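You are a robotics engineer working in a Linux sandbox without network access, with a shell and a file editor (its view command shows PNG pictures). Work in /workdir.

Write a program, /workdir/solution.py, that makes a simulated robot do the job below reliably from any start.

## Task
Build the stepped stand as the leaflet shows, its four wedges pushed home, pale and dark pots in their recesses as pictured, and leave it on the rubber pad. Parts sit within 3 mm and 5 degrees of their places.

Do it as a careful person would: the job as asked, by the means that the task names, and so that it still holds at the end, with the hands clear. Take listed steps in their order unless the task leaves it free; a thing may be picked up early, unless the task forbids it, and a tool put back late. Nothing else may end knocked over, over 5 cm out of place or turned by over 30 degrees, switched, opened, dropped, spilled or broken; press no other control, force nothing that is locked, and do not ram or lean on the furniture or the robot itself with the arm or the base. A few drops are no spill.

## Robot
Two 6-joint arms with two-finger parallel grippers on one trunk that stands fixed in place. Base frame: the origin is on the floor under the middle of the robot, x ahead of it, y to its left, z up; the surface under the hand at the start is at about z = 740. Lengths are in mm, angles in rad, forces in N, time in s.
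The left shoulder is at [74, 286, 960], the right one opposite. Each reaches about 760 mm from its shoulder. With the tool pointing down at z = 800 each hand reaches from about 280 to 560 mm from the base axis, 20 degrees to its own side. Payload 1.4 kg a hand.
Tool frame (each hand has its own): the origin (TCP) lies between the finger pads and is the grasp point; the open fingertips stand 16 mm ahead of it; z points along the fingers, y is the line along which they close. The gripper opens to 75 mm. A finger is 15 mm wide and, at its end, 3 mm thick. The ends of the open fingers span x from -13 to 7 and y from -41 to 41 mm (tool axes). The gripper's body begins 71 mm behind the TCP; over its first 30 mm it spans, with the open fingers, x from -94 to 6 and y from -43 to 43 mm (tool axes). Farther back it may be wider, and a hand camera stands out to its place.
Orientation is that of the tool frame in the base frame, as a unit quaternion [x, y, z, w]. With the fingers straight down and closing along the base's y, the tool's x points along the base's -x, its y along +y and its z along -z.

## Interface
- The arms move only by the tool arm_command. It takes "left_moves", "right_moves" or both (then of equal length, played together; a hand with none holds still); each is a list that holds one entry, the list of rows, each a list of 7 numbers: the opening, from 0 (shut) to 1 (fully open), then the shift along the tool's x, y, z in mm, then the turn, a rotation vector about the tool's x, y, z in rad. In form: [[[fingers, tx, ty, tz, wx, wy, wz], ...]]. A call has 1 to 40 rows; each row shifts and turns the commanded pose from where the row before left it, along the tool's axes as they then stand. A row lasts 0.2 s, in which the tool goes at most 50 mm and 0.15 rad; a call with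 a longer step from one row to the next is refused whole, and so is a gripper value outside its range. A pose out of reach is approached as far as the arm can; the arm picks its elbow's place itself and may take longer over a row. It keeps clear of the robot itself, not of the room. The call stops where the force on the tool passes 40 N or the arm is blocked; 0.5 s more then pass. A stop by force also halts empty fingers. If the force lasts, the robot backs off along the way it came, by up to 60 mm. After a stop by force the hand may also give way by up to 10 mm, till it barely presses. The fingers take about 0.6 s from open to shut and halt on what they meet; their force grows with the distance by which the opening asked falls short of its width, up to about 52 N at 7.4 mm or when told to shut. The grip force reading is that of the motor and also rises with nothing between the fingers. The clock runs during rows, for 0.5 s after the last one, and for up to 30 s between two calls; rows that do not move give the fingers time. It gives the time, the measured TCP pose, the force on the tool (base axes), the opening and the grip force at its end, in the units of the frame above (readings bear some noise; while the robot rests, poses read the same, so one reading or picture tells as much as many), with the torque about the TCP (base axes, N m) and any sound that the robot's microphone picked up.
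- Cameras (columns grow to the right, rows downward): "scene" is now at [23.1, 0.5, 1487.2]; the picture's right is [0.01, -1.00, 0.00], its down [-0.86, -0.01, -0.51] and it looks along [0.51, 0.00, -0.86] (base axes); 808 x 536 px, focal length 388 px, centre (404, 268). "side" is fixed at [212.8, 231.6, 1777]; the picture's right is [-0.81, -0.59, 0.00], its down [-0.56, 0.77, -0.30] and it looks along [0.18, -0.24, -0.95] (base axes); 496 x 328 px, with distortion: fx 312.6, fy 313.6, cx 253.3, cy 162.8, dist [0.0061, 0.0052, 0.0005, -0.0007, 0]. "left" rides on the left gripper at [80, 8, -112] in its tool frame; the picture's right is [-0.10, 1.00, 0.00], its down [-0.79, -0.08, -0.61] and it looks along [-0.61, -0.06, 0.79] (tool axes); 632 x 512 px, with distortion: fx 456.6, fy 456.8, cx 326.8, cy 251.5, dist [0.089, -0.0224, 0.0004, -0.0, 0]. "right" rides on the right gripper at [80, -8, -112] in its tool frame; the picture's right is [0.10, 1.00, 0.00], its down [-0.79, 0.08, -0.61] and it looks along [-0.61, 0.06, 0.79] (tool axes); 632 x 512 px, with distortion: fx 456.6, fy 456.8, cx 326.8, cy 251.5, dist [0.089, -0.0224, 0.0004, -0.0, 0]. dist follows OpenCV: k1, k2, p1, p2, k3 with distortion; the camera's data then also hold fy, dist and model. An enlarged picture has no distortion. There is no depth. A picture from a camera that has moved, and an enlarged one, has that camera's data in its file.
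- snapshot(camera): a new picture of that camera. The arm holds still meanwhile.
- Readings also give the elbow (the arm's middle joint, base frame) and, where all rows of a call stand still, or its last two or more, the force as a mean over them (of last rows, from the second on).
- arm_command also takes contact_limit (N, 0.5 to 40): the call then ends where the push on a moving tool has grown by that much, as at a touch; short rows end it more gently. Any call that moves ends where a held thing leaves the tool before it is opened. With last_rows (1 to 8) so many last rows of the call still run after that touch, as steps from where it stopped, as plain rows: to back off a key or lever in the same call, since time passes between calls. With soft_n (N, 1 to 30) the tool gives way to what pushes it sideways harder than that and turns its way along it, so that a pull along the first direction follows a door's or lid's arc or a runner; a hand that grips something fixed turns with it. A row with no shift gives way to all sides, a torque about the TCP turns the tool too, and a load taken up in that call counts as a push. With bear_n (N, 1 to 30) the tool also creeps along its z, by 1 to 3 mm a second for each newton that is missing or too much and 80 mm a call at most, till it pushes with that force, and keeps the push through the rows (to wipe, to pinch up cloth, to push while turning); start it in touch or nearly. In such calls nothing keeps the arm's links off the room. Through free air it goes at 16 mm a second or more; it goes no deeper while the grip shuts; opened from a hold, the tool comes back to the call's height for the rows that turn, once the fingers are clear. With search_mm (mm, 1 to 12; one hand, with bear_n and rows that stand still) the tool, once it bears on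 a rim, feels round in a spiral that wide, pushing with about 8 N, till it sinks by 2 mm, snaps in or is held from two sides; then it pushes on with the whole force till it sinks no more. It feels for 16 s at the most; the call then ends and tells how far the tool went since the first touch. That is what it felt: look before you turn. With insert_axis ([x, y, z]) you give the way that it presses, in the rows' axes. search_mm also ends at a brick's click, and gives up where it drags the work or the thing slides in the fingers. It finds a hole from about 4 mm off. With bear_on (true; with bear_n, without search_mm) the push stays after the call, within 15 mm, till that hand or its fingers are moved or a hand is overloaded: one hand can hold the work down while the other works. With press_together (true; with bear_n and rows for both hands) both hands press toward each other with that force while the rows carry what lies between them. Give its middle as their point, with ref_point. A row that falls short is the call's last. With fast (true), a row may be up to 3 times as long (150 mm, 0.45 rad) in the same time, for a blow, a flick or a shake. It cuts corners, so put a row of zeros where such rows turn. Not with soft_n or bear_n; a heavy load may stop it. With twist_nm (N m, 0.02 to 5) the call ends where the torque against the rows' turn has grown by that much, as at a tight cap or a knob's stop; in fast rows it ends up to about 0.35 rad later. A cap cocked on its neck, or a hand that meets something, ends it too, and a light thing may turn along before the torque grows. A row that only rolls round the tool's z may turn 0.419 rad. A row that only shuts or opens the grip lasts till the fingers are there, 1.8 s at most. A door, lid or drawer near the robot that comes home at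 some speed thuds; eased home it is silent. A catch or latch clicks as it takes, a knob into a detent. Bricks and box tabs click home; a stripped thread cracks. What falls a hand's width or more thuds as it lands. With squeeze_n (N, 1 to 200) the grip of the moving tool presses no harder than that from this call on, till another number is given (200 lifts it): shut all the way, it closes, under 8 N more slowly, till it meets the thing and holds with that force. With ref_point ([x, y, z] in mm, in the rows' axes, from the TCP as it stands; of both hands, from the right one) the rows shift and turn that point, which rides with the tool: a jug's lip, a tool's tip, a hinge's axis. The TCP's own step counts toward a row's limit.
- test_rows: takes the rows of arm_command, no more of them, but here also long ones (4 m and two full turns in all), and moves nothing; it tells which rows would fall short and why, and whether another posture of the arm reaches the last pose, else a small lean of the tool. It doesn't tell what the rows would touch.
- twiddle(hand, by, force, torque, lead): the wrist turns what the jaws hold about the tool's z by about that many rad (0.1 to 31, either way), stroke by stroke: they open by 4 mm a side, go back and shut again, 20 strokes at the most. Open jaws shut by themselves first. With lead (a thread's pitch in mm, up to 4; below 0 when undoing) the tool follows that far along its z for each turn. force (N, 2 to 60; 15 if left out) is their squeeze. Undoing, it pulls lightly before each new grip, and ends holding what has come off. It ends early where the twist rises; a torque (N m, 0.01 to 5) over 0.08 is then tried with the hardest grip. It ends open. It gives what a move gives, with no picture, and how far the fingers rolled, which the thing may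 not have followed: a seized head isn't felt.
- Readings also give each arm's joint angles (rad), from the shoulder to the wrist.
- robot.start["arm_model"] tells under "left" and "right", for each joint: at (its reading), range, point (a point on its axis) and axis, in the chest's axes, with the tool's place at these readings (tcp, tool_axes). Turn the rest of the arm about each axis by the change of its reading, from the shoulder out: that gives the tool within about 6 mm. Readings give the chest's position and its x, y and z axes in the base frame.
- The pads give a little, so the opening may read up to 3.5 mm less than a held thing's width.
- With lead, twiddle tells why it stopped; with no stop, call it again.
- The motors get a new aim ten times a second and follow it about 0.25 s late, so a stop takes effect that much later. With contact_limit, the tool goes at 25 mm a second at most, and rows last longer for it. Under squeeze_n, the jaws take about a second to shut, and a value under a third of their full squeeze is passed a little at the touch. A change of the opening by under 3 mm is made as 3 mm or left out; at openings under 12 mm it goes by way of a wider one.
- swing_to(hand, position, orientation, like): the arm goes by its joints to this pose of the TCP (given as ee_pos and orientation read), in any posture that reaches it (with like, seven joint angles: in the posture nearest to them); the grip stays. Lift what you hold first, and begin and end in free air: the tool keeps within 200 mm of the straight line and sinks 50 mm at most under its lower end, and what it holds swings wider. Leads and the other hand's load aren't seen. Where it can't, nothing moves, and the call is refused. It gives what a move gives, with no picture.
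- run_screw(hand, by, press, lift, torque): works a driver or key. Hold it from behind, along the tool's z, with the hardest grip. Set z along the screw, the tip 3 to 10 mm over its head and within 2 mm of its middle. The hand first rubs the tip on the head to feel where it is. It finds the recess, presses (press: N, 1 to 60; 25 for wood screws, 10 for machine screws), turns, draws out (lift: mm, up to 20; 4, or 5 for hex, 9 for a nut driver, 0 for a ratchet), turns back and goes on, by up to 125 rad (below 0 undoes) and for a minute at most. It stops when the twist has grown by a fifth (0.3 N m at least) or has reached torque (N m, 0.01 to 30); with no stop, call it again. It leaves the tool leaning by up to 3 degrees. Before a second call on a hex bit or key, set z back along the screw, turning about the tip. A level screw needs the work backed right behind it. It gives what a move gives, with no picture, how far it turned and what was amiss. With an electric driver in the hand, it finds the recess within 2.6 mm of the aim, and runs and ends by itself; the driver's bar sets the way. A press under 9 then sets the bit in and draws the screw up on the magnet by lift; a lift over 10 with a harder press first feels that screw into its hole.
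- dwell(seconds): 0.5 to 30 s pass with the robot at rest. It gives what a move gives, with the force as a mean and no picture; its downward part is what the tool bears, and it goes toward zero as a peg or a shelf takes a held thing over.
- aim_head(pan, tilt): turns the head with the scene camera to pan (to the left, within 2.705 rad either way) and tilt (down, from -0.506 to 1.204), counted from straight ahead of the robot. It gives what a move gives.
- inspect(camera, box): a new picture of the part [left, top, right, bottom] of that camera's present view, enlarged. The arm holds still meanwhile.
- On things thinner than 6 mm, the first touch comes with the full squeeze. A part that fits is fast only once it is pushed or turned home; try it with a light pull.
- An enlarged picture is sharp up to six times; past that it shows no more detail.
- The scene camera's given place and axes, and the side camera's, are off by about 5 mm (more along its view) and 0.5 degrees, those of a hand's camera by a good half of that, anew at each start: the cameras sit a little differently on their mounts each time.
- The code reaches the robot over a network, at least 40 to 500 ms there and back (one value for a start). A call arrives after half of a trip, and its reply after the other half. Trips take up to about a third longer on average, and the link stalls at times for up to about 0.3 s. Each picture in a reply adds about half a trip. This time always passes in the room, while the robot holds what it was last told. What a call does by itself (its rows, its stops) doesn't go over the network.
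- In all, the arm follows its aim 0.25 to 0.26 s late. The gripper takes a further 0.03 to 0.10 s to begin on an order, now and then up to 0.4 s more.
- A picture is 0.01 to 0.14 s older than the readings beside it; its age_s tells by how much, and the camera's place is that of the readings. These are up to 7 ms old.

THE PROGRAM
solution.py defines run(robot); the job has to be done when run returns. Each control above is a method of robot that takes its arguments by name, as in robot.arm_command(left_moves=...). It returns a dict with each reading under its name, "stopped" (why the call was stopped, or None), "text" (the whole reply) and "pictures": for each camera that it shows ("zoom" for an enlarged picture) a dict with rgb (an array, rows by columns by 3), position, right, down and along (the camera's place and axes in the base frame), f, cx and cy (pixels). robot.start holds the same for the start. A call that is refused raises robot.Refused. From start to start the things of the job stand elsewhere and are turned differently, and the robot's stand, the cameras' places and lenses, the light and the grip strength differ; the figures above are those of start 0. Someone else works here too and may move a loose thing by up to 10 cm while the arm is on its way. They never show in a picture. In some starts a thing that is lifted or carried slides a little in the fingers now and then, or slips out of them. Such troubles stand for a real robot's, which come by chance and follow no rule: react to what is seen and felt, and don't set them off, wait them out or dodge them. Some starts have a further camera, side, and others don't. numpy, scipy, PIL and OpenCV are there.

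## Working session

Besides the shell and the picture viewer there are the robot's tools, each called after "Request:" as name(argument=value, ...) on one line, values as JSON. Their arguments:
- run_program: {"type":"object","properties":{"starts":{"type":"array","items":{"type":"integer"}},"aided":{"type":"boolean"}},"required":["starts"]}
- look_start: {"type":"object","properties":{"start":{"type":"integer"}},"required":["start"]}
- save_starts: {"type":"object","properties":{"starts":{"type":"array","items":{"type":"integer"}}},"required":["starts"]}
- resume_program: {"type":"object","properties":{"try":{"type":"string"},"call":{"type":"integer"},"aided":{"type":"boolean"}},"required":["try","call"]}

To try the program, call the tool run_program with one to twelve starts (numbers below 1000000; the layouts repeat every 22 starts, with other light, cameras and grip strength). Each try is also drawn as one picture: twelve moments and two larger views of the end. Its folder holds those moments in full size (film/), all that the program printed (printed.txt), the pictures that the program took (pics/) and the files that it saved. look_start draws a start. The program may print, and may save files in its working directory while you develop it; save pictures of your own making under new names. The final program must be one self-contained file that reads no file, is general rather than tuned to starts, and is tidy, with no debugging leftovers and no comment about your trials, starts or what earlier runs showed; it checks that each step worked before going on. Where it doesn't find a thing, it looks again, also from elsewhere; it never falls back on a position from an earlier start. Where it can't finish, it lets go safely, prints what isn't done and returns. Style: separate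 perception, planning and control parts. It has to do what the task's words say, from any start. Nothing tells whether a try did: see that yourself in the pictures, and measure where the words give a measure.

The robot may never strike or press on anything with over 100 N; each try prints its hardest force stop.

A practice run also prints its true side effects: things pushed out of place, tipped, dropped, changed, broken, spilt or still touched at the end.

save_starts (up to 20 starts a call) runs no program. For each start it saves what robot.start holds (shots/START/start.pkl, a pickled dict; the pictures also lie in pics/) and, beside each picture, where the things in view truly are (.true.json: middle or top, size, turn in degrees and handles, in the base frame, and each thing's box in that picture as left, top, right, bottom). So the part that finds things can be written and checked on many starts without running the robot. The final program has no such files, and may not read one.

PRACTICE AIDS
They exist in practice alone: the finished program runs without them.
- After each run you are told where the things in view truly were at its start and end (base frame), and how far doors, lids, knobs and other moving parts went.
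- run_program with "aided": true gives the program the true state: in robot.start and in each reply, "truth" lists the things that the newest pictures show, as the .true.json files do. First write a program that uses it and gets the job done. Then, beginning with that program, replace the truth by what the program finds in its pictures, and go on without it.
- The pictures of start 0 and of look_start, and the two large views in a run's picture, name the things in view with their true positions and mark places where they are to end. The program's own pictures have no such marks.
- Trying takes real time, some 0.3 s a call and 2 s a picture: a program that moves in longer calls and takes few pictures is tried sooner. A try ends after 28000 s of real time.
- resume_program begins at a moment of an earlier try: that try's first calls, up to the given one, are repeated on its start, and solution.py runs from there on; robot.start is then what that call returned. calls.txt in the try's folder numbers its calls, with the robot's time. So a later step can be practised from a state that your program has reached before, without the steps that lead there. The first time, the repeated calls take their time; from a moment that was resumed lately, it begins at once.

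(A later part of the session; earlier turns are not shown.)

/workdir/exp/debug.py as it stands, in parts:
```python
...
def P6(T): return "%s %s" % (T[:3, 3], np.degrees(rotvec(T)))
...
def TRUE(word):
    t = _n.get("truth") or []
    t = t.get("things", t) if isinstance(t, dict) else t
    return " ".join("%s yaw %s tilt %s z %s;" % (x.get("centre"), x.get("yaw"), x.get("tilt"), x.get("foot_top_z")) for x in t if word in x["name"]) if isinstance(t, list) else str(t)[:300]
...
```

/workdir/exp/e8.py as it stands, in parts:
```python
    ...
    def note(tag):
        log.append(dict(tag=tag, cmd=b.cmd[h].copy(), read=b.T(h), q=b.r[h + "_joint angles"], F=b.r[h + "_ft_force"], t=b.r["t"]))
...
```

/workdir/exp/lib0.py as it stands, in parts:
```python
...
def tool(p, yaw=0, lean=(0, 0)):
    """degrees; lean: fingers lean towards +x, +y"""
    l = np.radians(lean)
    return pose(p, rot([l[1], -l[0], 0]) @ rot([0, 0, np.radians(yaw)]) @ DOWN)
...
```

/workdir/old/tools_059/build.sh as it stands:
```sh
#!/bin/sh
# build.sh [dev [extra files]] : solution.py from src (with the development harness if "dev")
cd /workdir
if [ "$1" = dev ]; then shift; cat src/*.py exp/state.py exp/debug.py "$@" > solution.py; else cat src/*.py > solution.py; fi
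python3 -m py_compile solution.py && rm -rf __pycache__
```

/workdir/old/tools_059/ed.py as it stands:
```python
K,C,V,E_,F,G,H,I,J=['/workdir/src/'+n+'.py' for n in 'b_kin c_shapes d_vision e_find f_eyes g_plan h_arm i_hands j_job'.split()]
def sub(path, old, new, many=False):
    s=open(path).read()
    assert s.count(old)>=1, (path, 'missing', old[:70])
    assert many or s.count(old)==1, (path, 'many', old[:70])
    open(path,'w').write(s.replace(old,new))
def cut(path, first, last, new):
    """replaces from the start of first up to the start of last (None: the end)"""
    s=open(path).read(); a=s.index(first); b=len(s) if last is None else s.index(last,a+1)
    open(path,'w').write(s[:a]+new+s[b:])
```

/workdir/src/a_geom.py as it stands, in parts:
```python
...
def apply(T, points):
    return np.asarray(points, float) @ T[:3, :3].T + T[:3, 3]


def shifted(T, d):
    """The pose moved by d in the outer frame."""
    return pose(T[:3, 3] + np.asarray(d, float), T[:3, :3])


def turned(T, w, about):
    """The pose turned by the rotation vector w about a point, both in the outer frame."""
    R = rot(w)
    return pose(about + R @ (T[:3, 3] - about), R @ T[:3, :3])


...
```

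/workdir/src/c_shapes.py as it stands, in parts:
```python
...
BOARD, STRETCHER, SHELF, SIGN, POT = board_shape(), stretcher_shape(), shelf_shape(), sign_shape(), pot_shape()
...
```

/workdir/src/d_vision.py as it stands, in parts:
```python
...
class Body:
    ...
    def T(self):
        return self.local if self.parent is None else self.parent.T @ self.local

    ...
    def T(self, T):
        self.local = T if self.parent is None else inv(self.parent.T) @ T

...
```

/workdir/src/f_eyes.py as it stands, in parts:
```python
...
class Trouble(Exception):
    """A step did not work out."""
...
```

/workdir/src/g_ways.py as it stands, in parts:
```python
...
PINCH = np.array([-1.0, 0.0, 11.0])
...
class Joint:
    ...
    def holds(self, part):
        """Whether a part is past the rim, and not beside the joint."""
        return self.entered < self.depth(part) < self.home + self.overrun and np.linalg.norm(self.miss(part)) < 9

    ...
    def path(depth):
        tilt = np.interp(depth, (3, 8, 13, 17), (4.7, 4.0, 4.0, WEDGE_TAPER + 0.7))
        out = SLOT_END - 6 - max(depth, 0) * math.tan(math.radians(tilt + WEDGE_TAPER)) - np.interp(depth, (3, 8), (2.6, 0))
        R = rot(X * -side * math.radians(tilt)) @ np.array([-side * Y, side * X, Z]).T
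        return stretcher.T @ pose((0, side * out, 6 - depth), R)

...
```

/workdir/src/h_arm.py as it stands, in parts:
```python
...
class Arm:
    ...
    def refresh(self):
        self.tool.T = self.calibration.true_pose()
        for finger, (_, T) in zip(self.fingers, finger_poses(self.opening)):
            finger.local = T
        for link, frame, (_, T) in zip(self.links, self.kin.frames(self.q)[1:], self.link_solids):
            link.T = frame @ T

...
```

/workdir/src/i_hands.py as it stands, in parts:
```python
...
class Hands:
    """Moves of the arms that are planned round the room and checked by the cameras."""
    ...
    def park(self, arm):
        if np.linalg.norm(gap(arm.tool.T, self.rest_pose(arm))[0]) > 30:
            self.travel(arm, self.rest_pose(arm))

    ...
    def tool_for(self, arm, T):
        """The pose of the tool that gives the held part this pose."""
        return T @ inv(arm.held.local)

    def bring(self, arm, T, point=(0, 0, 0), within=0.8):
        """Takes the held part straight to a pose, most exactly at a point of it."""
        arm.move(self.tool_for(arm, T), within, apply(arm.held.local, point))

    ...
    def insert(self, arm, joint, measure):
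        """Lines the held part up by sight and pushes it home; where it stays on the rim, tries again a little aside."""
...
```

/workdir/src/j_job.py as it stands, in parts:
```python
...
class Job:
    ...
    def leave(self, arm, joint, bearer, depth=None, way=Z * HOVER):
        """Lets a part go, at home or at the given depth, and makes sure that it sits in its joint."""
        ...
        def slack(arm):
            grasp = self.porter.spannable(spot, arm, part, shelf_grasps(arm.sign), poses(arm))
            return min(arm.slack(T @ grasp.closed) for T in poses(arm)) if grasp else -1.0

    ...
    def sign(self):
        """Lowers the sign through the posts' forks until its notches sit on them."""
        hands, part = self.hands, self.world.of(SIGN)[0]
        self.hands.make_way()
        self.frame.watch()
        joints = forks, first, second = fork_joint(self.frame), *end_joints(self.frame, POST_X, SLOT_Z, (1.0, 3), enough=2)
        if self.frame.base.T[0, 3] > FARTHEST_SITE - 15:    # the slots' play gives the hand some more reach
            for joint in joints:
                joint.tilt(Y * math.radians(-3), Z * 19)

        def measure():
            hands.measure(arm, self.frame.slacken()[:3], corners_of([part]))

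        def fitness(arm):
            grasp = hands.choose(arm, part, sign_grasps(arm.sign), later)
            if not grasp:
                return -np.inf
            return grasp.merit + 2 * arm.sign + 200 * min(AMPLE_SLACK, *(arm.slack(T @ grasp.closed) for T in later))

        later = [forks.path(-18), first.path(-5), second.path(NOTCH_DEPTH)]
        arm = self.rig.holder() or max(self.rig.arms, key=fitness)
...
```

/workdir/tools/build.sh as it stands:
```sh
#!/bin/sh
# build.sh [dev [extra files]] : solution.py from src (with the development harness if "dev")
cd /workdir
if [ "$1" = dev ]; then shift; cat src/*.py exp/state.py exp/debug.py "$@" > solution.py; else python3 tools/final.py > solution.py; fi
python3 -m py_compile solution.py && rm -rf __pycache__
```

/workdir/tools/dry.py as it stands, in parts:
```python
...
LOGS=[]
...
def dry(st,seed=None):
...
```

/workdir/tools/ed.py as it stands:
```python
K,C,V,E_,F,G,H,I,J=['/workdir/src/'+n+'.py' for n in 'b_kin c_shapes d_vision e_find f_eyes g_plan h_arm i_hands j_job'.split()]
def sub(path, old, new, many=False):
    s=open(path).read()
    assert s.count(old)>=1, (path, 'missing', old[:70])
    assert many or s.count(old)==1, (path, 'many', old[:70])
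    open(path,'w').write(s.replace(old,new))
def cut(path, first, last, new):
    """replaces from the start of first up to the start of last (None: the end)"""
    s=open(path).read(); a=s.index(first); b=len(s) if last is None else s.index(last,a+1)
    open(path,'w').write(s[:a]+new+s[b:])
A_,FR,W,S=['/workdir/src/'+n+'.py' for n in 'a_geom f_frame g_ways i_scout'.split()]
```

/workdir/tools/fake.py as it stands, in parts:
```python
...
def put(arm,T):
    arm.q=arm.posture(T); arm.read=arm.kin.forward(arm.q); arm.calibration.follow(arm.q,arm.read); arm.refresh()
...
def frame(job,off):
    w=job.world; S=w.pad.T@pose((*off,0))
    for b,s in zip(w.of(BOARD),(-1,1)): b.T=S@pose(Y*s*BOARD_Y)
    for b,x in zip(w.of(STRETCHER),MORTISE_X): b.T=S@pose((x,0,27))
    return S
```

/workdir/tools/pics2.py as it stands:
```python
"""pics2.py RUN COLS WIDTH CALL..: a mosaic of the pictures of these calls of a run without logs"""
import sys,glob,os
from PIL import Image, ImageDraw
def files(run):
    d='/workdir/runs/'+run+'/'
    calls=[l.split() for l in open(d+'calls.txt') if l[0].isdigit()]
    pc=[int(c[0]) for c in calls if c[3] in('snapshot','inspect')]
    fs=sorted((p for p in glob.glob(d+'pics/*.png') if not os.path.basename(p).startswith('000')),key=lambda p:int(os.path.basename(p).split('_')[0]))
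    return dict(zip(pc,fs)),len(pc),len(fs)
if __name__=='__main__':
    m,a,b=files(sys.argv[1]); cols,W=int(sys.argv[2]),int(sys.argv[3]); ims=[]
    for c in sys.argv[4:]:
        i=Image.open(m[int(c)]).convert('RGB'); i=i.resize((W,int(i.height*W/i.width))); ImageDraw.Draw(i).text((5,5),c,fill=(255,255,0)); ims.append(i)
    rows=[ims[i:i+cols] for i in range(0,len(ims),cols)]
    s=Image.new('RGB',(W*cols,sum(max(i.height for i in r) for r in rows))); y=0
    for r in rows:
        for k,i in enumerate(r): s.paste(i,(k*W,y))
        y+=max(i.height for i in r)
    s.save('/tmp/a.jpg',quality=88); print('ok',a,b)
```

```bash
cd /workdir; python3 tools/score2.py <<'E'
224|415 0|b 410 -111 847 1;b 408 60 847 1;t 469 -25 772 -89;t 344 -26 772 -89;w 345 -126 778 90;w 343 74 777 -89;w 470 -125 777 -90;w 468 75 778 -87;s 335 -26 807 -89;p 335 15 835 91;d 395 14 867 91;s 396 -26 839 -89;d 458 -65 899 -90;p 457 16 899 -89;s 458 -25 871 -90
225|365 -50|b 353 -149 847 3;b 346 22 846 3;t 409 -61 772 -87;t 285 -66 772 -87;w 289 -166 778 93;w 281 33 778 -86;w 413 -161 777 -87;w 405 39 778 -86;s 337 -64 839 -88;p 338 -104 867 -87;d 399 -101 899 -88;s 398 -61 871 -88;d 336 -23 867 2;p 273 -27 835 2;s 275 -66 807 -88
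227|415 0|b 410 -104 847 3;b 403 67 846 3;t 466 -16 772 -87;t 342 -22 772 -87;w 346 -122 778 92;w 337 78 777 -87;w 470 -116 778 -88;w 461 84 779 -86;s 332 -22 807 -88;p 395 -59 867 -87;d 456 -57 899 92;s 394 -19 839 -88;d 392 20 867 -88;p 330 18 835 2;s 455 -17 871 -88;p 454 23 899 3
228|415 0|b 403 -104 846 0;b 403 68 846 0;t 462 -18 772 -90;t 339 -18 772 -90;w 338 -118 778 89;w 338 82 777 -89;w 462 -118 778 -90;w 462 82 779 -89;s 390 -18 839 -90;p 329 22 835 90;d 389 23 867 0;s 329 -19 807 -90;d 329 -58 835 -90;p 451 21 899 -1;s 452 -19 871 -90
229|365 -50|b 353 -158 846 0;b 353 14 846 0;t 412 -71 772 -90;t 288 -72 772 -90;w 287 28 778 -89;w 413 -172 781 -90;w 411 29 779 -88;s 278 -72 807 -90;p 340 -112 867 91;d 278 -112 835 0;s 339 -73 839 -90;d 339 -32 867 -90;p 402 -31 899 180;s 402 -72 871 -90;p 277 -32 835 -89;d 403 -111 899 -180
230|415 -50|b 407 -152 846 2;b 402 19 847 2;t 464 -65 772 92;t 339 -68 772 -88;w 342 -168 779 90;w 337 31 778 -87;w 467 -165 777 -88;w 461 35 778 -88;s 330 -69 807 -88;p 330 -29 835 92;d 455 -105 899 2;s 392 -67 839 -88;d 392 -27 867 -178;p 452 -25 899 2;s 453 -65 871 -88;p 393 -107 867 92
231|415 0|b 402 -105 846 0;b 403 67 846 0;t 462 -19 772 -90;t 338 -18 772 -90;w 338 -119 779 89;w 338 82 779 -89;w 462 -119 778 -91;w 462 81 778 -88;s 389 -19 839 -90;p 389 -60 867 0;d 452 -59 899 -90;s 329 -19 807 -90;d 390 21 867 90;p 452 20 899 0;s 452 -19 871 -90
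232|415 -50|b 407 -150 847 1;b 403 21 846 1;t 464 -63 772 -89;t 340 -66 772 -89;w 342 -166 778 90;w 338 34 777 -88;w 466 -163 777 -89;w 461 37 779 -86;s 331 -67 807 -89;p 330 -27 835 -89;d 333 -107 835 1;s 455 -64 871 -89;d 456 -103 899 1;p 392 -105 867 -88;s 392 -65 839 -89
233|365 -100|b 347 -201 846 0;b 349 -30 846 0;t 408 -116 772 -90;t 284 -115 772 -90;w 283 -215 779 89;w 284 -15 779 -90;w 407 -216 778 -91;w 408 -16 779 -89;s 274 -115 807 -91;p 397 -76 899 -1;d 336 -75 867 -1;s 335 -116 839 -90;d 273 -156 835 89;p 275 -75 835 179;s 397 -116 871 -90
E
python3 tools/pics2.py 071_start226 4 400 715 720 731 752 778 805 821 826 2>&1 | tail -2; sed -n '/    def leave(/,/^    def [a-z_]*(/p;/    def attempt(/,/^    def [a-z_]*(/p' src/j_job.py; sed -n '/    def sort_pots/,$p' src/j_job.py | tail -75; sed -n '/    def fetch(/,/^    def [a-z_]*(/p' src/*.py
```

```text
224 span 171 t 0.7 w 1.1 s 0.6 p 1.8 d 1.2 turn 2.3 pad margin 15
225 span 171 t 0.4 w 1.0 s 1.1 p 0.8 d 1.7 turn 1.7 pad margin 3
227 span 171 t 1.0 w 1.6 s 1.1 p 0.8 d 1.8 turn 1.7 pad margin 10
228 span 172 t 0.6 w 1.1 s 1.1 p 1.9 d 1.9 turn 1.0 pad margin 10
229 span 172 t 1.2 w 3.0 s 1.8 p 1.6 d 1.6 turn 2.0 pad margin 10
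230 span 171 t 1.2 w 1.4 s 1.0 p 1.3 d 1.3 turn 1.7 pad margin 9
231 span 172 t 0.7 w 1.3 s 1.1 p 1.4 d 0.6 turn 2.3 pad margin 9
232 span 171 t 0.7 w 1.5 s 0.9 p 1.5 d 1.8 turn 2.7 pad margin 10
233 span 171 t 0.7 w 1.2 s 0.8 p 1.2 d 1.5 turn 1.7 pad margin 4
                 ~^^^^^^^^
KeyError: 805
    def leave(self, arm, joint, bearer, depth=None, way=Z * HOVER):
        """Lets a part go, at home or at the given depth, and makes sure that it sits in its joint."""
        part = arm.held
        self.hands.let_go(arm, bearer, way)
        part.T = joint.path(joint.home if depth is None else depth)
        part.doubt, part.surprise = spread(1, 0.7), spread(3, 4)
        seen = self.eyes.look(arm, [part, *self.frame.slacken()[:1]], [], corners_of([part]), [part], 0.25)
        self.note("left", part.name, bool(seen), joint.depth(part), P6(inv(joint.path(joint.home)) @ part.T), TRUE(part.name))
        if not seen and self.eyes.misses(self.eyes.scene_view(corners_of([part])), part, 0.3):
            part.attach(None)
            raise Lost(part)
        if not joint.seats(part):
            raise Trouble("the %s does not sit in its place" % part.name)
        self.world.placed.append(part)

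    def wedge(self, side, index):
    def attempt(self, step, *arguments):
        """Does a step; after a mishap, finds what went astray or backs off, and does it again."""
        mishap = None
        for _ in range(10):
            try:
                if mishap:
                    self.recover(mishap)
                return step(*arguments)
            except (Trouble, ValueError) as trouble:
                self.note("TROUBLE", trouble, *([P6(trouble.part.T), TRUE(trouble.part.name)] if isinstance(trouble, Lost) else []))
                mishap = trouble
        raise mishap

    def recover(self, mishap):
        if amiss:
            raise Trouble("not to be seen in place: " + ", ".join(amiss))
        if self.frame.overhang() > 20:
            raise Trouble("the stand has slid off the pad")

    # -- the whole

    def steps(self):
        """The steps in the leaflet's order, each after the name of what it does."""
        return [("finding the kit", step) for step in (self.scout.start_up, self.scout.survey, self.scout.warm_up)] \
            + [("the first board", self.first_board)] \
            + [("the stretchers", self.stretcher, x) for x in MORTISE_X[::-1]] \
            + [("the second board", step) for step in (self.second_board, self.thread_on, self.close_frame)] \
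            + [("the wedges", self.scout.find_wedges)] \
            + [("the wedges", self.wedge, side, index) for index in (0, 1) for side in (-1, 1)] \
            + [("the shelves", self.shelf, level) for level in range(3)] \
            + [("the sign", self.sign), ("the pots", self.sort_pots)] \
            + [("the pots", self.pot, level, side) for level in range(3) for side in (1, -1)] \
            + [("the last check", self.inspect)]

    def attempt(self, step, *arguments):
        """Does a step; after a mishap, finds what went astray or backs off, and does it again."""
        mishap = None
        for _ in range(10):
            try:
                if mishap:
                    self.recover(mishap)
                return step(*arguments)
            except (Trouble, ValueError) as trouble:
                self.note("TROUBLE", trouble, *([P6(trouble.part.T), TRUE(trouble.part.name)] if isinstance(trouble, Lost) else []))
                mishap = trouble
        raise mishap

    def recover(self, mishap):
        """Backs off, measures the frame afresh, finds what was lost and stands up what has fallen."""
        part = mishap.part if isinstance(mishap, Lost) else None
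        for arm in self.rig.arms:
            if part and arm.held is part:
                self.hands.forget(arm)
        if self.world.pad:
            for arm in self.rig.arms:
                if not (arm.held and arm.held.shape is BOARD):
                    self.hands.withdraw(arm)
            self.hands.make_way()
        if self.frame.closed():
            self.frame.watch()
        if part:
            self.scout.find(part)
        self.note("found", part and P6(part.T))
        for part in self.world.loose(POT, WEDGE):
            if not part.parent:
                self.porter.stand_up(part)

    def give_up(self, reason, undone):
        """Says what is left to do, frees the hands and takes them clear."""
        print("Stopped: %s. Not done: %s." % (reason, ", ".join(dict.fromkeys(undone))))
        for arm in self.rig.arms:
            with contextlib.suppress(Trouble, ValueError):
                if arm.held:
                    self.hands.lay_aside(arm)
                if self.world.pad:
                    self.hands.park(arm)

    def run(self):
        steps = self.steps()
        for index, (_, *step) in enumerate(steps):
            try:
                self.attempt(*step)
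            except Exception as trouble:
                return self.give_up(trouble, [name for name, *_ in steps[index:]])
        print("The stand is built.")


def run(robot):
    Job(robot).run()
    def fetch(self, arm, parts, grasps, later, ignore=(), doubt=ON_TABLE):
        """Picks up one of some like parts with a grasp that suits its later poses; where there is no such grasp, first
        moves the part to where there is."""
        hands = self.hands
        if arm.held:
            return arm.held
        parts = [b for b in parts if b.parent] or [b for b in parts if not fallen(b.T)] or parts
        part = self.easiest(arm, parts, grasps, later, ignore)
        if not (part.parent or self.stand_up(part)):
            raise Trouble("the %s can't be stood up" % part.name)
        flat = part.shape in (STRETCHER, SHELF)
        for _ in range(5 * flat):
            if self.spannable(part.T, arm, part, grasps, later) or not self.shift(arm, part, grasps, later):
                break
            if arm is self.rig.right:
                hands.make_way()
        for _ in range(3):
            grasp = part is not self.rig.right.held and hands.choose(arm, part, grasps, later, ignore)
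            if grasp:
                hands.take(arm, part, grasp, doubt)
                hands.lift(arm, 25)
                return part
            if not flat:
                self.pass_on(arm, part, grasps, later, ignore, doubt)
        raise Trouble("the %s can't be taken" % part.name)

    def spannable(self, T, arm, part, grasps, later, ignore=()):
```

View /tmp/a.jpg

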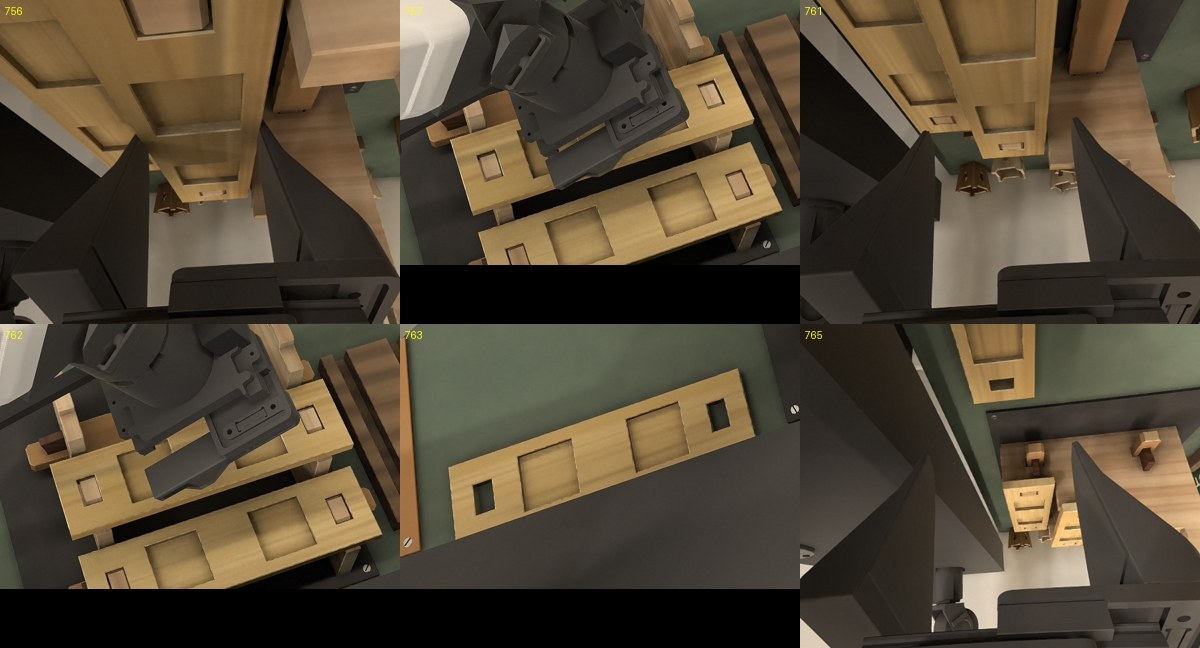

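```bash
cd /workdir; python3 - <<'E'
import glob,os,cv2,numpy as np
fs=sorted(glob.glob('runs/071_start226/pics/*.png'),key=lambda p:int(os.path.basename(p).split('_')[0]))
calls=[l.split() for l in open('runs/071_start226/calls.txt')]
pc=[int(c[0]) for c in calls if c[-1] in('inspect','snapshot')]
fs=[f for f in fs if not os.path.basename(f).startswith('000')]
print(len(fs),len(pc),os.path.basename(fs[-1]))
m=dict(zip(pc[::-1],fs[::-1]))
ks=sorted(m); print(ks[0], ks[-3:])
want=[k for k in (715,720,731,752,778,805,814,815,821,826,827,875) if k in m]
ims=[]
for k in want:
    im=cv2.imread(m[k]); s=min(400/im.shape[1],300/im.shape[0]); im=cv2.resize(im,None,fx=s,fy=s,interpolation=cv2.INTER_AREA)
    c=np.zeros((300,400,3),np.uint8); c[:im.shape[0],:im.shape[1]]=im; cv2.putText(c,str(k),(3,14),0,0.5,(0,255,255),1); ims.append(c)
while len(ims)%4: ims.append(np.zeros((300,400,3),np.uint8))
cv2.imwrite('/tmp/a.jpg',np.vstack([np.hstack(ims[i:i+4]) for i in range(0,len(ims),4)]))
E
ls runs/071_start226/pics | wc -l; sed -n '/    def line_up(/,/    def insert(/p;/    def measure(/,/^    def [a-z_]*(/p' src/i_hands.py; sed -n '/^def fork_joint/,/^def [a-z_]*(/p;/^def end_joints/,/^def [a-z_]*(/p' src/g_ways.py
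```

```text
335 335 935_zoom.png
6 [869, 874, 875]
678
    def measure(self, arm, others=(), scene=None):
        """Finds the held part in the hand, and other bodies with it. A wedge is too thin for its size to tell its distance
        from the hand's camera; only the scene camera can."""
        part, usual, before = arm.held, arm.held.surprise, arm.held.local
        sight = unit(apply(before, part.shape.middle) - arm.camera.local[:3, 3])
        if part.shape is WEDGE and scene is not None:
            way = np.r_[sight @ before[:3, :3], 0, 0, 0]
            part.doubt = part.doubt + 2 * np.outer(way, way)
        around = corners_of([part]) if scene is None else scene
        tries = [(before, 0.01 * usual, 0.7, None)] * (part.shape is WEDGE and scene is None) \
            + [(before, usual, 0.45, scene), (before, 6 * usual, 0.25, around)] \
            + [(turned(before, 0.05 * axis, PINCH), usual, 0.6, around) for axis in (X, -X, Z, -Z)]
        for part.local, part.surprise, faintest, points in tries:
            fit = self.eyes.look(arm, [part, *others], [], points, [part], faintest)
            if fit:
                break
        if not fit and part.shape in (SIGN, SHELF, STRETCHER):
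            part.local, part.surprise = before, 3 * usual
            self.eyes.place_lengthwise(part)
            fit = self.eyes.look(arm, [part, *others], [], corners_of([part]), [part], 0.25)
        part.surprise = usual
        if not fit:
            part.local = before
            raise Trouble("the %s can't be made out in the hand" % part.name)
        moved = apply(part.local - before, part.shape.middle)
        ranged = any(self.eyes.confirms(fit, part, 0.6, 15, view) for view in fit.views[1:])
        if part.shape is WEDGE and not ranged and np.linalg.norm(moved) < 4.5:
            part.local = shifted(part.local, -(moved @ sight) * sight)

    def tool_for(self, arm, T):
    def line_up(self, arm, joint, measure, offset):
        """Brings the held part to just before its opening, always the same way, so that the joints' friction repeats."""
        depths = -5, -5, -5, -3.8, -2.6, -1.6, -1.3, -1.3
        for again in range(6):
            poses = [self.tool_for(arm, shifted(joint.path(depth), offset)) for depth in depths]
            arm.play(poses)
            arm.correct(poses[-1])
            measure()
            miss, allowed = joint.miss(arm.held) - offset, 1 + 0.15 * again
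            self.note("line", miss, joint.depth(arm.held))
            if joint.tight and again and joint.depth(arm.held) < -4.5:
                arm.held.T = shifted(arm.held.T, -joint.depth(arm.held) * joint.way)
                raise Trouble("the %s has met the rim early" % arm.held.name)
            if (np.abs([miss @ joint.across, np.linalg.norm(miss)]) < 0.55 * allowed * np.array(joint.play)).all():
                return

    def drive(self, arm, joint, offset=0.0, vigour=1.0):
        """Slides the held part into its joint, pressing the harder the less it advances and keeping it from tilting."""
        part, force, twist = arm.held, 0.0, np.zeros(3)
        side = joint.aside * (joint.depth(part) < 0.75 * joint.home)
        for _ in range(30):
            before = joint.depth(part)
            aside = side * (force > 0) * min(1.5 * vigour ** 2 + 0.15 * force, 5)
            arm.effort = force * joint.way + aside, apply(part.local, joint.point)
            steps = (1, 2, 3, 4, 4) if force else (1.2, 2.4, 3.6, 4.8, 6, 6)
            poses = [shifted(joint.path(min(before + step, joint.home + 1)), offset) for step in steps]
            bend = min(vigour, 1.5) * Arm.WRIST_GIVE * np.cross(arm.tool.T[:3, 2], force * joint.way)
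            arm.play([self.tool_for(arm, turned(T, twist + bend, apply(T, joint.point))) for T in poses])
            depth = joint.depth(part)
            tilt = gap(part.T, joint.path(depth))[1] + bend
            twist = np.clip(0.8 * twist + 0.6 * tilt, -0.1, 0.1) * (force > 0)
            self.note("drive", force, depth, joint.miss(part), np.degrees(tilt), arm.force)
            if joint.tight and np.linalg.norm(joint.miss(part)) > 7 + 0.4 * force:
                arm.effort = None
                arm.play([arm.tool.T] * 2)
                raise Trouble("the %s has slid aside" % part.name)
            if depth < before + 2:
                most = vigour * joint.push[int(depth > 0.3 * joint.home)]
                if force >= most:
                    break
                force = min(most, force + max(3, force / 2))
        arm.effort = None
        arm.play([self.tool_for(arm, joint.path(joint.depth(part) - 0.3 * force))] * 4)

    def rock(self, arm, joint):
        """Rocks the held part sideways, more and more, under a light push, so that what rests on a rim slips in."""
        part, rows = arm.held, np.arange(1, 41)
        ways = np.array([joint.across, np.cross(joint.way, joint.across)]) * np.c_[list(joint.rock)]
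        circle = np.c_[np.cos(rows * math.pi / 7), np.sin(rows * math.pi / 7)]
        forces = 1.5 * joint.way + joint.lee + np.interp(rows, (0, 28, 36, 40), (0.3, 1, 1, 0))[:, None] * circle @ ways
        arm.play([self.tool_for(arm, joint.path(min(joint.depth(part) + 2, joint.home)))] * len(rows),
                 [(force, apply(part.local, joint.point)) for force in forces])
        self.note("rocked", joint.depth(part), joint.miss(part))

    def seat(self, arm, joint, measure, offset, vigour):
        """Drives the held part in and works it on from where it sticks, unless it gives way in the fingers; tells whether
        it is in its joint to stay."""
        part = arm.held
        self.drive(arm, joint, offset, vigour)
        measure()
        first = joint.depth(part)
        self.note("driven", first, TRUE(part.name))
        stages = ((1.45, -9), (1.9, min(-3, first - 1)), (2.4, first + 1)) if joint.tight else ((1.25, -9), (1.5, -9))
        for vigour, least in stages:
            if joint.reached(part) or joint.depth(part) < (least if joint.rock else joint.entered):
                break
            if joint.rock and not (joint.tight and joint.holds(part)):
                self.rock(arm, joint)
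            self.drive(arm, joint, 0, vigour)
            measure()
            self.note("driven again", joint.depth(part), joint.miss(part), TRUE(part.name))
        return joint.holds(part) and (not joint.rock or joint.reached(part, 0.7))

    def insert(self, arm, joint, measure):
def end_joints(frame, x, z, play, rock=None, enough=1.5):
    """A part goes onto one board and then draws that along till it fits the other. The first is the one that leans more
    the wrong way, as its joints give more easily."""
    across, span = frame.base.T[:3, 1], frame.spans(x, [z])[0]
    lead = 1 if span * sum(board.T[:3, 2] @ across for board in frame.boards) > 0 else -1
    drawn = -lead * np.clip(span, -1, 1) * across
    return (Joint(lambda depth: frame.bridge(x, z, (depth - 9, depth)[::lead], lead), 5.5, across, play,
                  lead * BOARD_Y * Y, push=(0, 0), rock=rock, enough=2),
            Joint(lambda depth: frame.bridge(x, z, (depth, max(depth, 5.5))[::lead], -lead), 10, across, play,
                  -lead * BOARD_Y * Y, rock=rock, lee=drawn, enough=enough, tries=2 if rock else 4))


def fork_joint(frame):
def fork_joint(frame):
    """The forks on the boards' posts, which lead the sign to its slots."""
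    return Joint(lambda depth: frame.bridge(POST_X, SLOT_Z + 22, (depth, depth)), 16, frame.base.T[:3, 0], (1.5, 4),
                 push=(0, 0), enough=4)


def recess_joint(frame, shelf, side):
```

View /tmp/a.jpg

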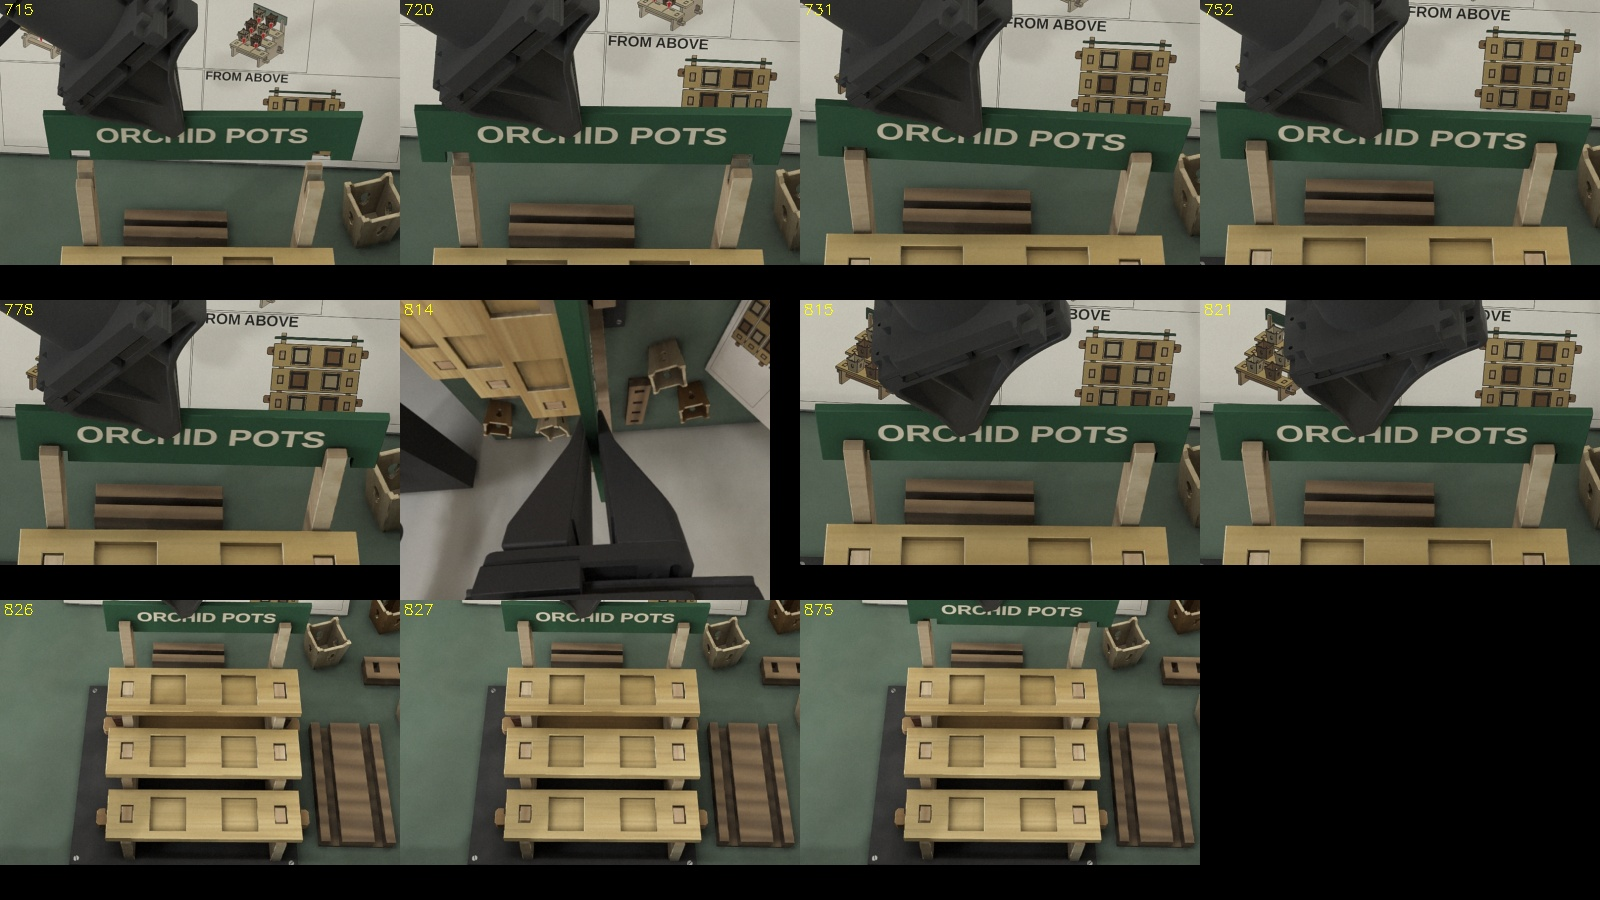

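```bash
cd /workdir; python3 - <<'E'
exec(open('/workdir/tools/ed.py').read())
sub(J,'''        for joint in joints:
            hands.insert(arm, joint, measure)
        self.leave(arm, second, self.frame.base)
        hands.park(arm)

    def sort_pots''','''        depth = second.home
        try:
            for joint in joints:
                hands.insert(arm, joint, measure)
        except Trouble:
            if not forks.holds(part) or arm.slack(hands.tool_for(arm, forks.path(-18))) > 0:
                raise
            depth = 2    # it has turned too far in the fingers to be offered again; the forks hold it for a new grip
        self.leave(arm, second, self.frame.base, depth)
        hands.park(arm)

    def sort_pots''')
E
tools/build.sh dev >/dev/null 2>&1; cd tools; sed -n 1,14p dry.py | cut -c1-200; sed -n '36,80p' dry.py | cut -c1-220
```

```text
"""Plans the whole job on a layout without physics or pictures."""
from fake import *
import traceback
import builtins; builtins.TRUE=lambda w:""
LOGS=[]
def play(self,poses,*a):
    if any(self.posture(T) is None for T in poses): raise Trouble('a place is out of reach')
    sl=min(self.slack(T) for T in poses)
    if sl<0.02: LOGS.append('slack %.2f %s'%(sl,self.side))
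    put(self,poses[-1]); self.opening=self.opening if self.held else self.order; self.refresh()
Arm.play=play
def set_fingers(self,w):
    self.order=w; self.opening=w if w else self._w; self.refresh()
Arm.set_fingers=set_fingers
    self.hands.bring(self.left,self.frame.base.T@pose(Y*BOARD_Y))
Job.thread_on=thread_on
def _gu(self,r,u): raise r
Job.give_up=_gu
def dry(st,seed=None):
    job=fake(st); w=job.world; rng=np.random.default_rng(seed or 0); LOGS.clear()
    for a in job.rig.arms: a.order=a.opening
    job.frame.boards=sorted(w.of(BOARD),key=lambda b:-b.T[1,3]); job.frame.base.T=w.site()
    pots=[]
    for b in w.of(LEAFLET): b.T=pose((max(b.T[0,3],max(s.T[0,3] for s in w.of(STRETCHER) )+45),*b.T[1:3,3]))
    for b in w.of(POT):
        w.parts.remove(b)
        if seed is None and all(np.linalg.norm(b.T[:3,3]-o.T[:3,3])>65 for o in pots): pots.append(b)
    while len(pots)<6:
        T=w.pad.T@pose((rng.uniform(-134,325),rng.uniform(-414,-156),-4),rot(Z*rng.uniform(-.8,.8)))
        if np.linalg.norm(T[:2,3]-(74,-286))<655 and all(np.linalg.norm(T[:3,3]-o.T[:3,3])>75 for o in pots) and Obstacles([b for b in w.things()+w.fences if b.shape is not TABLE]).clearance([(POT,T,0)],9)>(3 if T[1,3]-w
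    w.parts+=pots; job.pale=[pots[i] for i in rng.permutation(6)[:3]]; job.sort_pots=lambda:None
    t=time.time()
    try:
        with contextlib.redirect_stdout(None): job.run()
        res='ok'
    except Exception as e: res='FAIL %s %s %r'%([f.name for f in traceback.extract_tb(e.__traceback__)],traceback.extract_tb(e.__traceback__)[-1].name,e)
    print(st,seed,np.round(w.pad.T[:2,3]),'%.0fs'%(time.time()-t),res,' '.join(LOGS) if '-v' in sys.argv or res!='ok' else ' '.join(l for l in LOGS if l[0] in 'RsT' or l[1:3] in ('po','sh','si')),flush=True)
    return job
if __name__=='__main__':
    for a in sys.argv[1:]:
        if a!='-v': dry(*map(int,a.split(':')))
```

```bash
cd /workdir/tools; cat > dry_sign.py <<'E'
from dry import *
_ins=Hands.insert; hit=[]
def ins(self,arm,j,m):
    if arm.held.shape is SIGN and j.home==5.5 and not hit:
        hit.append(1); self.bring(arm,j.path(-6)); part=arm.held; T=part.T
        for deg in (20,30,40,-20,-30,-40):
            U=turned(arm.tool.T,arm.tool.T[:3,1]*math.radians(deg),apply(arm.tool.T,PINCH))
            if arm.slack(U)>=0 and arm.slack(shifted(U,Z*34))<0: break
        put(arm,U); arm.refresh(); part.T=T; LOGS.append('TURNED%d'%deg)
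        raise Trouble('forced')
    _ins(self,arm,j,m)
Hands.insert=ins
sys.argv.append('-v'); dry(int(sys.argv[1]))
E
(timeout 150 python3 dry_sign.py 6 2>&1 | tail -3 | sed 's/.* ok .*lsh30/ok …/' | cut -c1-600 > /tmp/d1.txt &); timeout 150 python3 dry_sign.py 5 2>&1 | tail -3 | sed 's/.* ok .*lsh30/ok …/' | cut -c1-600; sleep 8; cat /tmp/d1.txt
```

```text
ok …/-1(0.62) lsi55/-4(0.27) Hoist0 TURNED20 TROUBLE forced Hoist51 slack 0.01 left rpo25/-0(0.35) rpo25/-0(0.69) rpo25/-0(0.43) rpo35/-2(0.29) rpo50/-4(0.50) rpo15/-2(0.35)
ok …/-1(0.40) lsi50/-3(0.28) Hoist0 TURNED20 TROUBLE forced Hoist51 rpo25/-0(0.62) rpo25/-0(0.60) rpo10/-2(0.45) rpo25/-0(0.40) rpo30/-1(0.32) rpo40/-2(0.55)
```

```bash
cd /workdir/tools; sed -i 's/(20,30,40,-20,-30,-40)/(24,27,30,33,36,40)/; s/Z\*34/Z*22/' dry_sign.py; (timeout 150 python3 dry_sign.py 6 2>&1 | tail -3 | sed 's/.* ok .*lsh30/ok …/' | cut -c1-600 > /tmp/d1.txt &); timeout 150 python3 dry_sign.py 5 2>&1 | tail -3 | sed 's/.* ok .*lsh30/ok …/' | cut -c1-600; sleep 8; cat /tmp/d1.txt
```

```text
5 None [365. -50.] 22s FAIL ['dry', 'run', '_gu', 'run', 'attempt', 'sign', 'ins', 'put', 'forward', 'frames'] frames TypeError("unsupported operand type(s) for -: 'NoneType' and 'float'") rbo35/-1(0.59) lst30/-0(0.36) lst35/-5(0.18) rbo35/-1(0.55) rbo35/-1(0.69) lboW35/13(0.62) rwe56/-3(0.70) rwe30/-0(0.53) lwe56/-3(0.50) rwe2/-2(0.13) rwe30/-0(0.50) lwe56/-3(0.50) lsh30/-1(0.42) lsh30/-1(0.52) lsh30/-1(0.62) lsi55/-4(0.27) Hoist0
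```

```bash
cd /workdir/tools; cat > dry_sign.py <<'E'
from dry import *
_ins=Hands.insert; hit=[]
def ins(self,arm,j,m):
    if arm.held.shape is SIGN and j.home==5.5 and not hit:
        hit.append(1); self.bring(arm,j.path(-6))
        def once(T): del arm.slack; LOGS.append('BRANCH'); return -1
        arm.slack=once
        raise Trouble('forced')
    _ins(self,arm,j,m)
Hands.insert=ins
sys.argv.append('-v'); dry(int(sys.argv[1]))
E
(timeout 150 python3 dry_sign.py 8 2>&1 | tail -3 | sed 's/ ok .*lsh30/ ok …/' | cut -c1-700 > /tmp/d1.txt &); timeout 150 python3 dry_sign.py 6 2>&1 | tail -3 | sed 's/ ok .*lsh30/ ok …/' | cut -c1-700; sleep 10; cat /tmp/d1.txt; cd ..; cp -r src old/src_072; tools/build.sh; awk 'length>125' solution.py; python3 tools/unused.py solution.py; python3 tools/attrs.py solution.py; grep -c "note(\|TRUE\|P6\|truth" solution.py; diff old/solution_071.py solution.py
```

```text
6 None [365.   0.] 36s ok …/-1(0.40) lsi50/-3(0.28) Hoist0 BRANCH TROUBLE the sign does not sit in its place lsi45/-2(0.32) Hoist2 rpo25/-0(0.62) rpo25/-0(0.60) rpo10/-2(0.45) rpo25/-0(0.40) rpo30/-1(0.32) rpo40/-2(0.55)
unused []
undefined []
0
2766,2768c2766,2774
<         for joint in joints:
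<             hands.insert(arm, joint, measure)
<         self.leave(arm, second, self.frame.base)
---
>         depth = second.home
>         try:
>             for joint in joints:
>                 hands.insert(arm, joint, measure)
>         except Trouble:
>             if not forks.holds(part) or arm.slack(hands.tool_for(arm, forks.path(-18))) > 0:
>                 raise
>             depth = 2    # it has turned too far in the fingers to be offered again; the forks hold it for a new grip
>         self.leave(arm, second, self.frame.base, depth)
```

Request:
run_program(starts=[234,235,236,237], aided=false)

```text
start 234: the program ran to its end; ended at 1986 s after 1234 calls; force stops 0; side effects: none; picture: runs/072_start234/film.png
truly, at the start (base frame, mm): rubber pad top [415.0, -100.0, 744.0], turned -90.0 degrees; stepped side board middle [399.0, -279.0, 847.0], turned 0.0 degrees; stepped side board middle [399.0, -331.0, 847.0], turned 0.0 degrees; tenoned stretcher middle [576.0, 169.0, 746.0], turned -89.0 degrees; tenoned stretcher middle [636.0, 184.0, 746.0], turned -87.0 degrees; wedge middle [570.0, -359.0, 765.0], turned 0.0 degrees; wedge middle [570.0, -393.0, 765.0], turned 0.0 degrees; wedge middle [570.0, -427.0, 765.0], turned 0.0 degrees; wedge middle [570.0, -461.0, 765.0], turned 0.0 degrees; step shelf middle [306.0, 170.0, 745.0], turned -86.0 degrees; pale little pot middle [399.0, -393.0, 768.0], turned 107.0 degrees; dark little pot middle [307.0, -402.0, 768.0], turned 152.0 degrees; step shelf middle [403.0, 174.0, 745.0], turned -83.0 degrees; dark little pot middle [636.0, -288.0, 768.0], turned 171.0 degrees; pale little pot middle [373.0, -480.0, 768.0], turned -101.0 degrees; step shelf middle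 [491.0, 162.0, 745.0], turned -90.0 degrees
truly, at the end (base frame, mm): rubber pad top [415.0, -100.0, 744.0], turned -90.0 degrees; stepped side board middle [404.0, -207.0, 847.0], turned 1.0 degrees; stepped side board middle [402.0, -36.0, 846.0], turned 1.0 degrees; tenoned stretcher middle [463.0, -121.0, 772.0], turned -89.0 degrees; tenoned stretcher middle [339.0, -122.0, 772.0], turned -89.0 degrees; wedge middle [340.0, -222.0, 779.0], turned 90.0 degrees; wedge middle [338.0, -22.0, 779.0], turned -89.0 degrees; wedge middle [464.0, -221.0, 778.0], turned 91.0 degrees; wedge middle [462.0, -21.0, 778.0], turned -88.0 degrees; step shelf middle [328.0, -123.0, 807.0], turned -89.0 degrees; pale little pot middle [329.0, -82.0, 835.0], turned 91.0 degrees; dark little pot middle [392.0, -81.0, 867.0], turned -90.0 degrees; step shelf middle [391.0, -121.0, 839.0], turned -89.0 degrees; dark little pot middle [452.0, -160.0, 899.0], turned -180.0 degrees; pale little pot middle [392.0, -160.0, 867.0], turned 0.0 degrees; step shelf middle [452.0, -121.0, 871.0], turned -90.0 degrees
The stand is built.

start 235: the program ran to its end; ended at 1603 s after 1039 calls; force stops 0; side effects: none; picture: runs/072_start235/film.png
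truly, at the start (base frame, mm): rubber pad top [315.0, 0.0, 744.0], turned -90.0 degrees; stepped side board middle [299.0, -179.0, 847.0], turned 0.0 degrees; stepped side board middle [299.0, -231.0, 847.0], turned 0.0 degrees; tenoned stretcher middle [467.0, 265.0, 746.0], turned -90.0 degrees; tenoned stretcher middle [548.0, 113.0, 746.0], turned 91.0 degrees; wedge middle [470.0, -259.0, 765.0], turned 0.0 degrees; wedge middle [470.0, -293.0, 765.0], turned 0.0 degrees; wedge middle [470.0, -327.0, 765.0], turned 0.0 degrees; wedge middle [470.0, -361.0, 765.0], turned 0.0 degrees; step shelf middle [203.0, 263.0, 745.0], turned -94.0 degrees; pale little pot middle [556.0, -284.0, 768.0], turned -58.0 degrees; dark little pot middle [563.0, -380.0, 768.0], turned -121.0 degrees; step shelf middle [312.0, 264.0, 745.0], turned -88.0 degrees; dark little pot middle [477.0, -156.0, 768.0], turned -95.0 degrees; pale little pot middle [231.0, -320.0, 768.0], turned 104.0 degrees; step shelf middle [404.0, 288.0, 745.0], turned -92.0 degrees
truly, at the end (base frame, mm): rubber pad top [315.0, 0.0, 744.0], turned -90.0 degrees; stepped side board middle [315.0, -103.0, 846.0], turned 1.0 degrees; stepped side board middle [312.0, 68.0, 847.0], turned 1.0 degrees; tenoned stretcher middle [373.0, -16.0, 772.0], turned -89.0 degrees; tenoned stretcher middle [250.0, -19.0, 772.0], turned 91.0 degrees; wedge middle [247.0, 81.0, 778.0], turned -88.0 degrees; wedge middle [375.0, -116.0, 777.0], turned -89.0 degrees; wedge middle [371.0, 84.0, 778.0], turned -88.0 degrees; step shelf middle [363.0, -16.0, 871.0], turned -89.0 degrees; pale little pot middle [363.0, 24.0, 899.0], turned -88.0 degrees; dark little pot middle [364.0, -56.0, 899.0], turned -89.0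 degrees; step shelf middle [239.0, -19.0, 807.0], turned -89.0 degrees; dark little pot middle [300.0, 22.0, 867.0], turned -89.0 degrees; pale little pot middle [238.0, 21.0, 835.0], turned -179.0 degrees; step shelf middle [301.0, -18.0, 839.0], turned -89.0 degrees; pale little pot middle [301.0, -58.0, 867.0], turned 91.0 degrees
The stand is built.

start 236: the program ran to its end; ended at 1750 s after 1110 calls; force stops 0; side effects: none; picture: runs/072_start236/film.png
truly, at the start (base frame, mm): rubber pad top [415.0, 0.0, 744.0], turned -90.0 degrees; stepped side board middle [399.0, -179.0, 847.0], turned 0.0 degrees; stepped side board middle [399.0, -231.0, 847.0], turned 0.0 degrees; tenoned stretcher middle [563.0, 267.0, 746.0], turned -93.0 degrees; tenoned stretcher middle [631.0, 186.0, 746.0], turned -87.0 degrees; wedge middle [570.0, -259.0, 765.0], turned 0.0 degrees; wedge middle [570.0, -293.0, 765.0], turned 0.0 degrees; wedge middle [570.0, -327.0, 765.0], turned 0.0 degrees; wedge middle [570.0, -361.0, 765.0], turned 0.0 degrees; step shelf middle [300.0, 266.0, 745.0], turned -91.0 degrees; pale little pot middle [296.0, -299.0, 768.0], turned 93.0 degrees; dark little pot middle [291.0, -385.0, 768.0], turned 49.0 degrees; step shelf middle [394.0, 267.0, 745.0], turned -90.0 degrees; dark little pot middle [688.0, -295.0, 768.0], turned -107.0 degrees; pale little pot middle [490.0, -344.0, 768.0], turned 41.0 degrees; step shelf middle [488.0, 266.0, 745.0], turned -91.0 degrees
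truly, at the end (base frame, mm): stepped side board middle [405.0, -107.0, 846.0], turned 2.0 degrees; stepped side board middle [397.0, 65.0, 847.0], turned 2.0 degrees; tenoned stretcher middle [461.0, -18.0, 772.0], turned -88.0 degrees; tenoned stretcher middle [337.0, -24.0, 772.0], turned -88.0 degrees; wedge middle [341.0, -124.0, 780.0], turned 91.0 degrees; wedge middle [332.0, 76.0, 778.0], turned -87.0 degrees; wedge middle [465.0, -118.0, 779.0], turned -88.0 degrees; wedge middle [456.0, 81.0, 777.0], turned -86.0 degrees; step shelf middle [388.0, -22.0, 839.0], turned -88.0 degrees; pale little pot middle [325.0, 16.0, 835.0], turned -178.0 degrees; dark little pot middle [453.0, -59.0, 899.0], turned 93.0 degrees; step shelf middle [326.0, -24.0, 807.0], turned -87.0 degrees; dark little pot middle [387.0, 19.0, 867.0], turned -88.0 degrees; pale little pot middle [389.0, -62.0, 867.0], turned 92.0 degrees; step shelf middle [451.0, -19.0, 871.0], turned -87.0 degrees; pale little pot middle [450.0, 20.0, 899.0], turned -88.0 degrees
The stand is built.

start 237: the program ran to its end; ended at 2039 s after 1126 calls; force stops 0; side effects: none; picture: runs/072_start237/film.png
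truly, at the start (base frame, mm): rubber pad top [365.0, -50.0, 744.0], turned -90.0 degrees; stepped side board middle [349.0, -229.0, 847.0], turned 0.0 degrees; stepped side board middle [349.0, -281.0, 847.0], turned 0.0 degrees; tenoned stretcher middle [514.0, 213.0, 746.0], turned -92.0 degrees; tenoned stretcher middle [571.0, 200.0, 746.0], turned -92.0 degrees; wedge middle [520.0, -309.0, 765.0], turned 0.0 degrees; wedge middle [520.0, -343.0, 765.0], turned 0.0 degrees; wedge middle [520.0, -377.0, 765.0], turned 0.0 degrees; wedge middle [520.0, -411.0, 765.0], turned 0.0 degrees; step shelf middle [257.0, 224.0, 745.0], turned -96.0 degrees; pale little pot middle [260.0, -341.0, 768.0], turned -95.0 degrees; dark little pot middle [255.0, -450.0, 768.0], turned 130.0 degrees; step shelf middle [353.0, 212.0, 745.0], turned -90.0 degrees; dark little pot middle [420.0, -411.0, 768.0], turned -76.0 degrees; pale little pot middle [339.0, -452.0, 768.0], turned 130.0 degrees; step shelf middle [437.0, 213.0, 745.0], turned -88.0 degrees
truly, at the end (base frame, mm): stepped side board middle [358.0, -163.0, 847.0], turned 2.0 degrees; stepped side board middle [352.0, 8.0, 846.0], turned 2.0 degrees; tenoned stretcher middle [290.0, -80.0, 772.0], turned -88.0 degrees; tenoned stretcher middle [414.0, -75.0, 772.0], turned -88.0 degrees; wedge middle [294.0, -180.0, 778.0], turned 91.0 degrees; wedge middle [286.0, 20.0, 778.0], turned -86.0 degrees; wedge middle [418.0, -175.0, 778.0], turned -89.0 degrees; wedge middle [410.0, 25.0, 779.0], turned -87.0 degrees; step shelf middle [280.0, -80.0, 807.0], turned -87.0 degrees; pale little pot middle [278.0, -41.0, 835.0], turned 3.0 degrees; dark little pot middle [405.0, -116.0, 899.0], turned -178.0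 degrees; step shelf middle [342.0, -78.0, 839.0], turned -88.0 degrees; dark little pot middle [283.0, -121.0, 835.0], turned -88.0 degrees; pale little pot middle [403.0, -35.0, 899.0], turned -177.0 degrees; step shelf middle [404.0, -75.0, 871.0], turned -88.0 degrees; pale little pot middle [344.0, -118.0, 867.0], turned -87.0 degrees
The stand is built.
```

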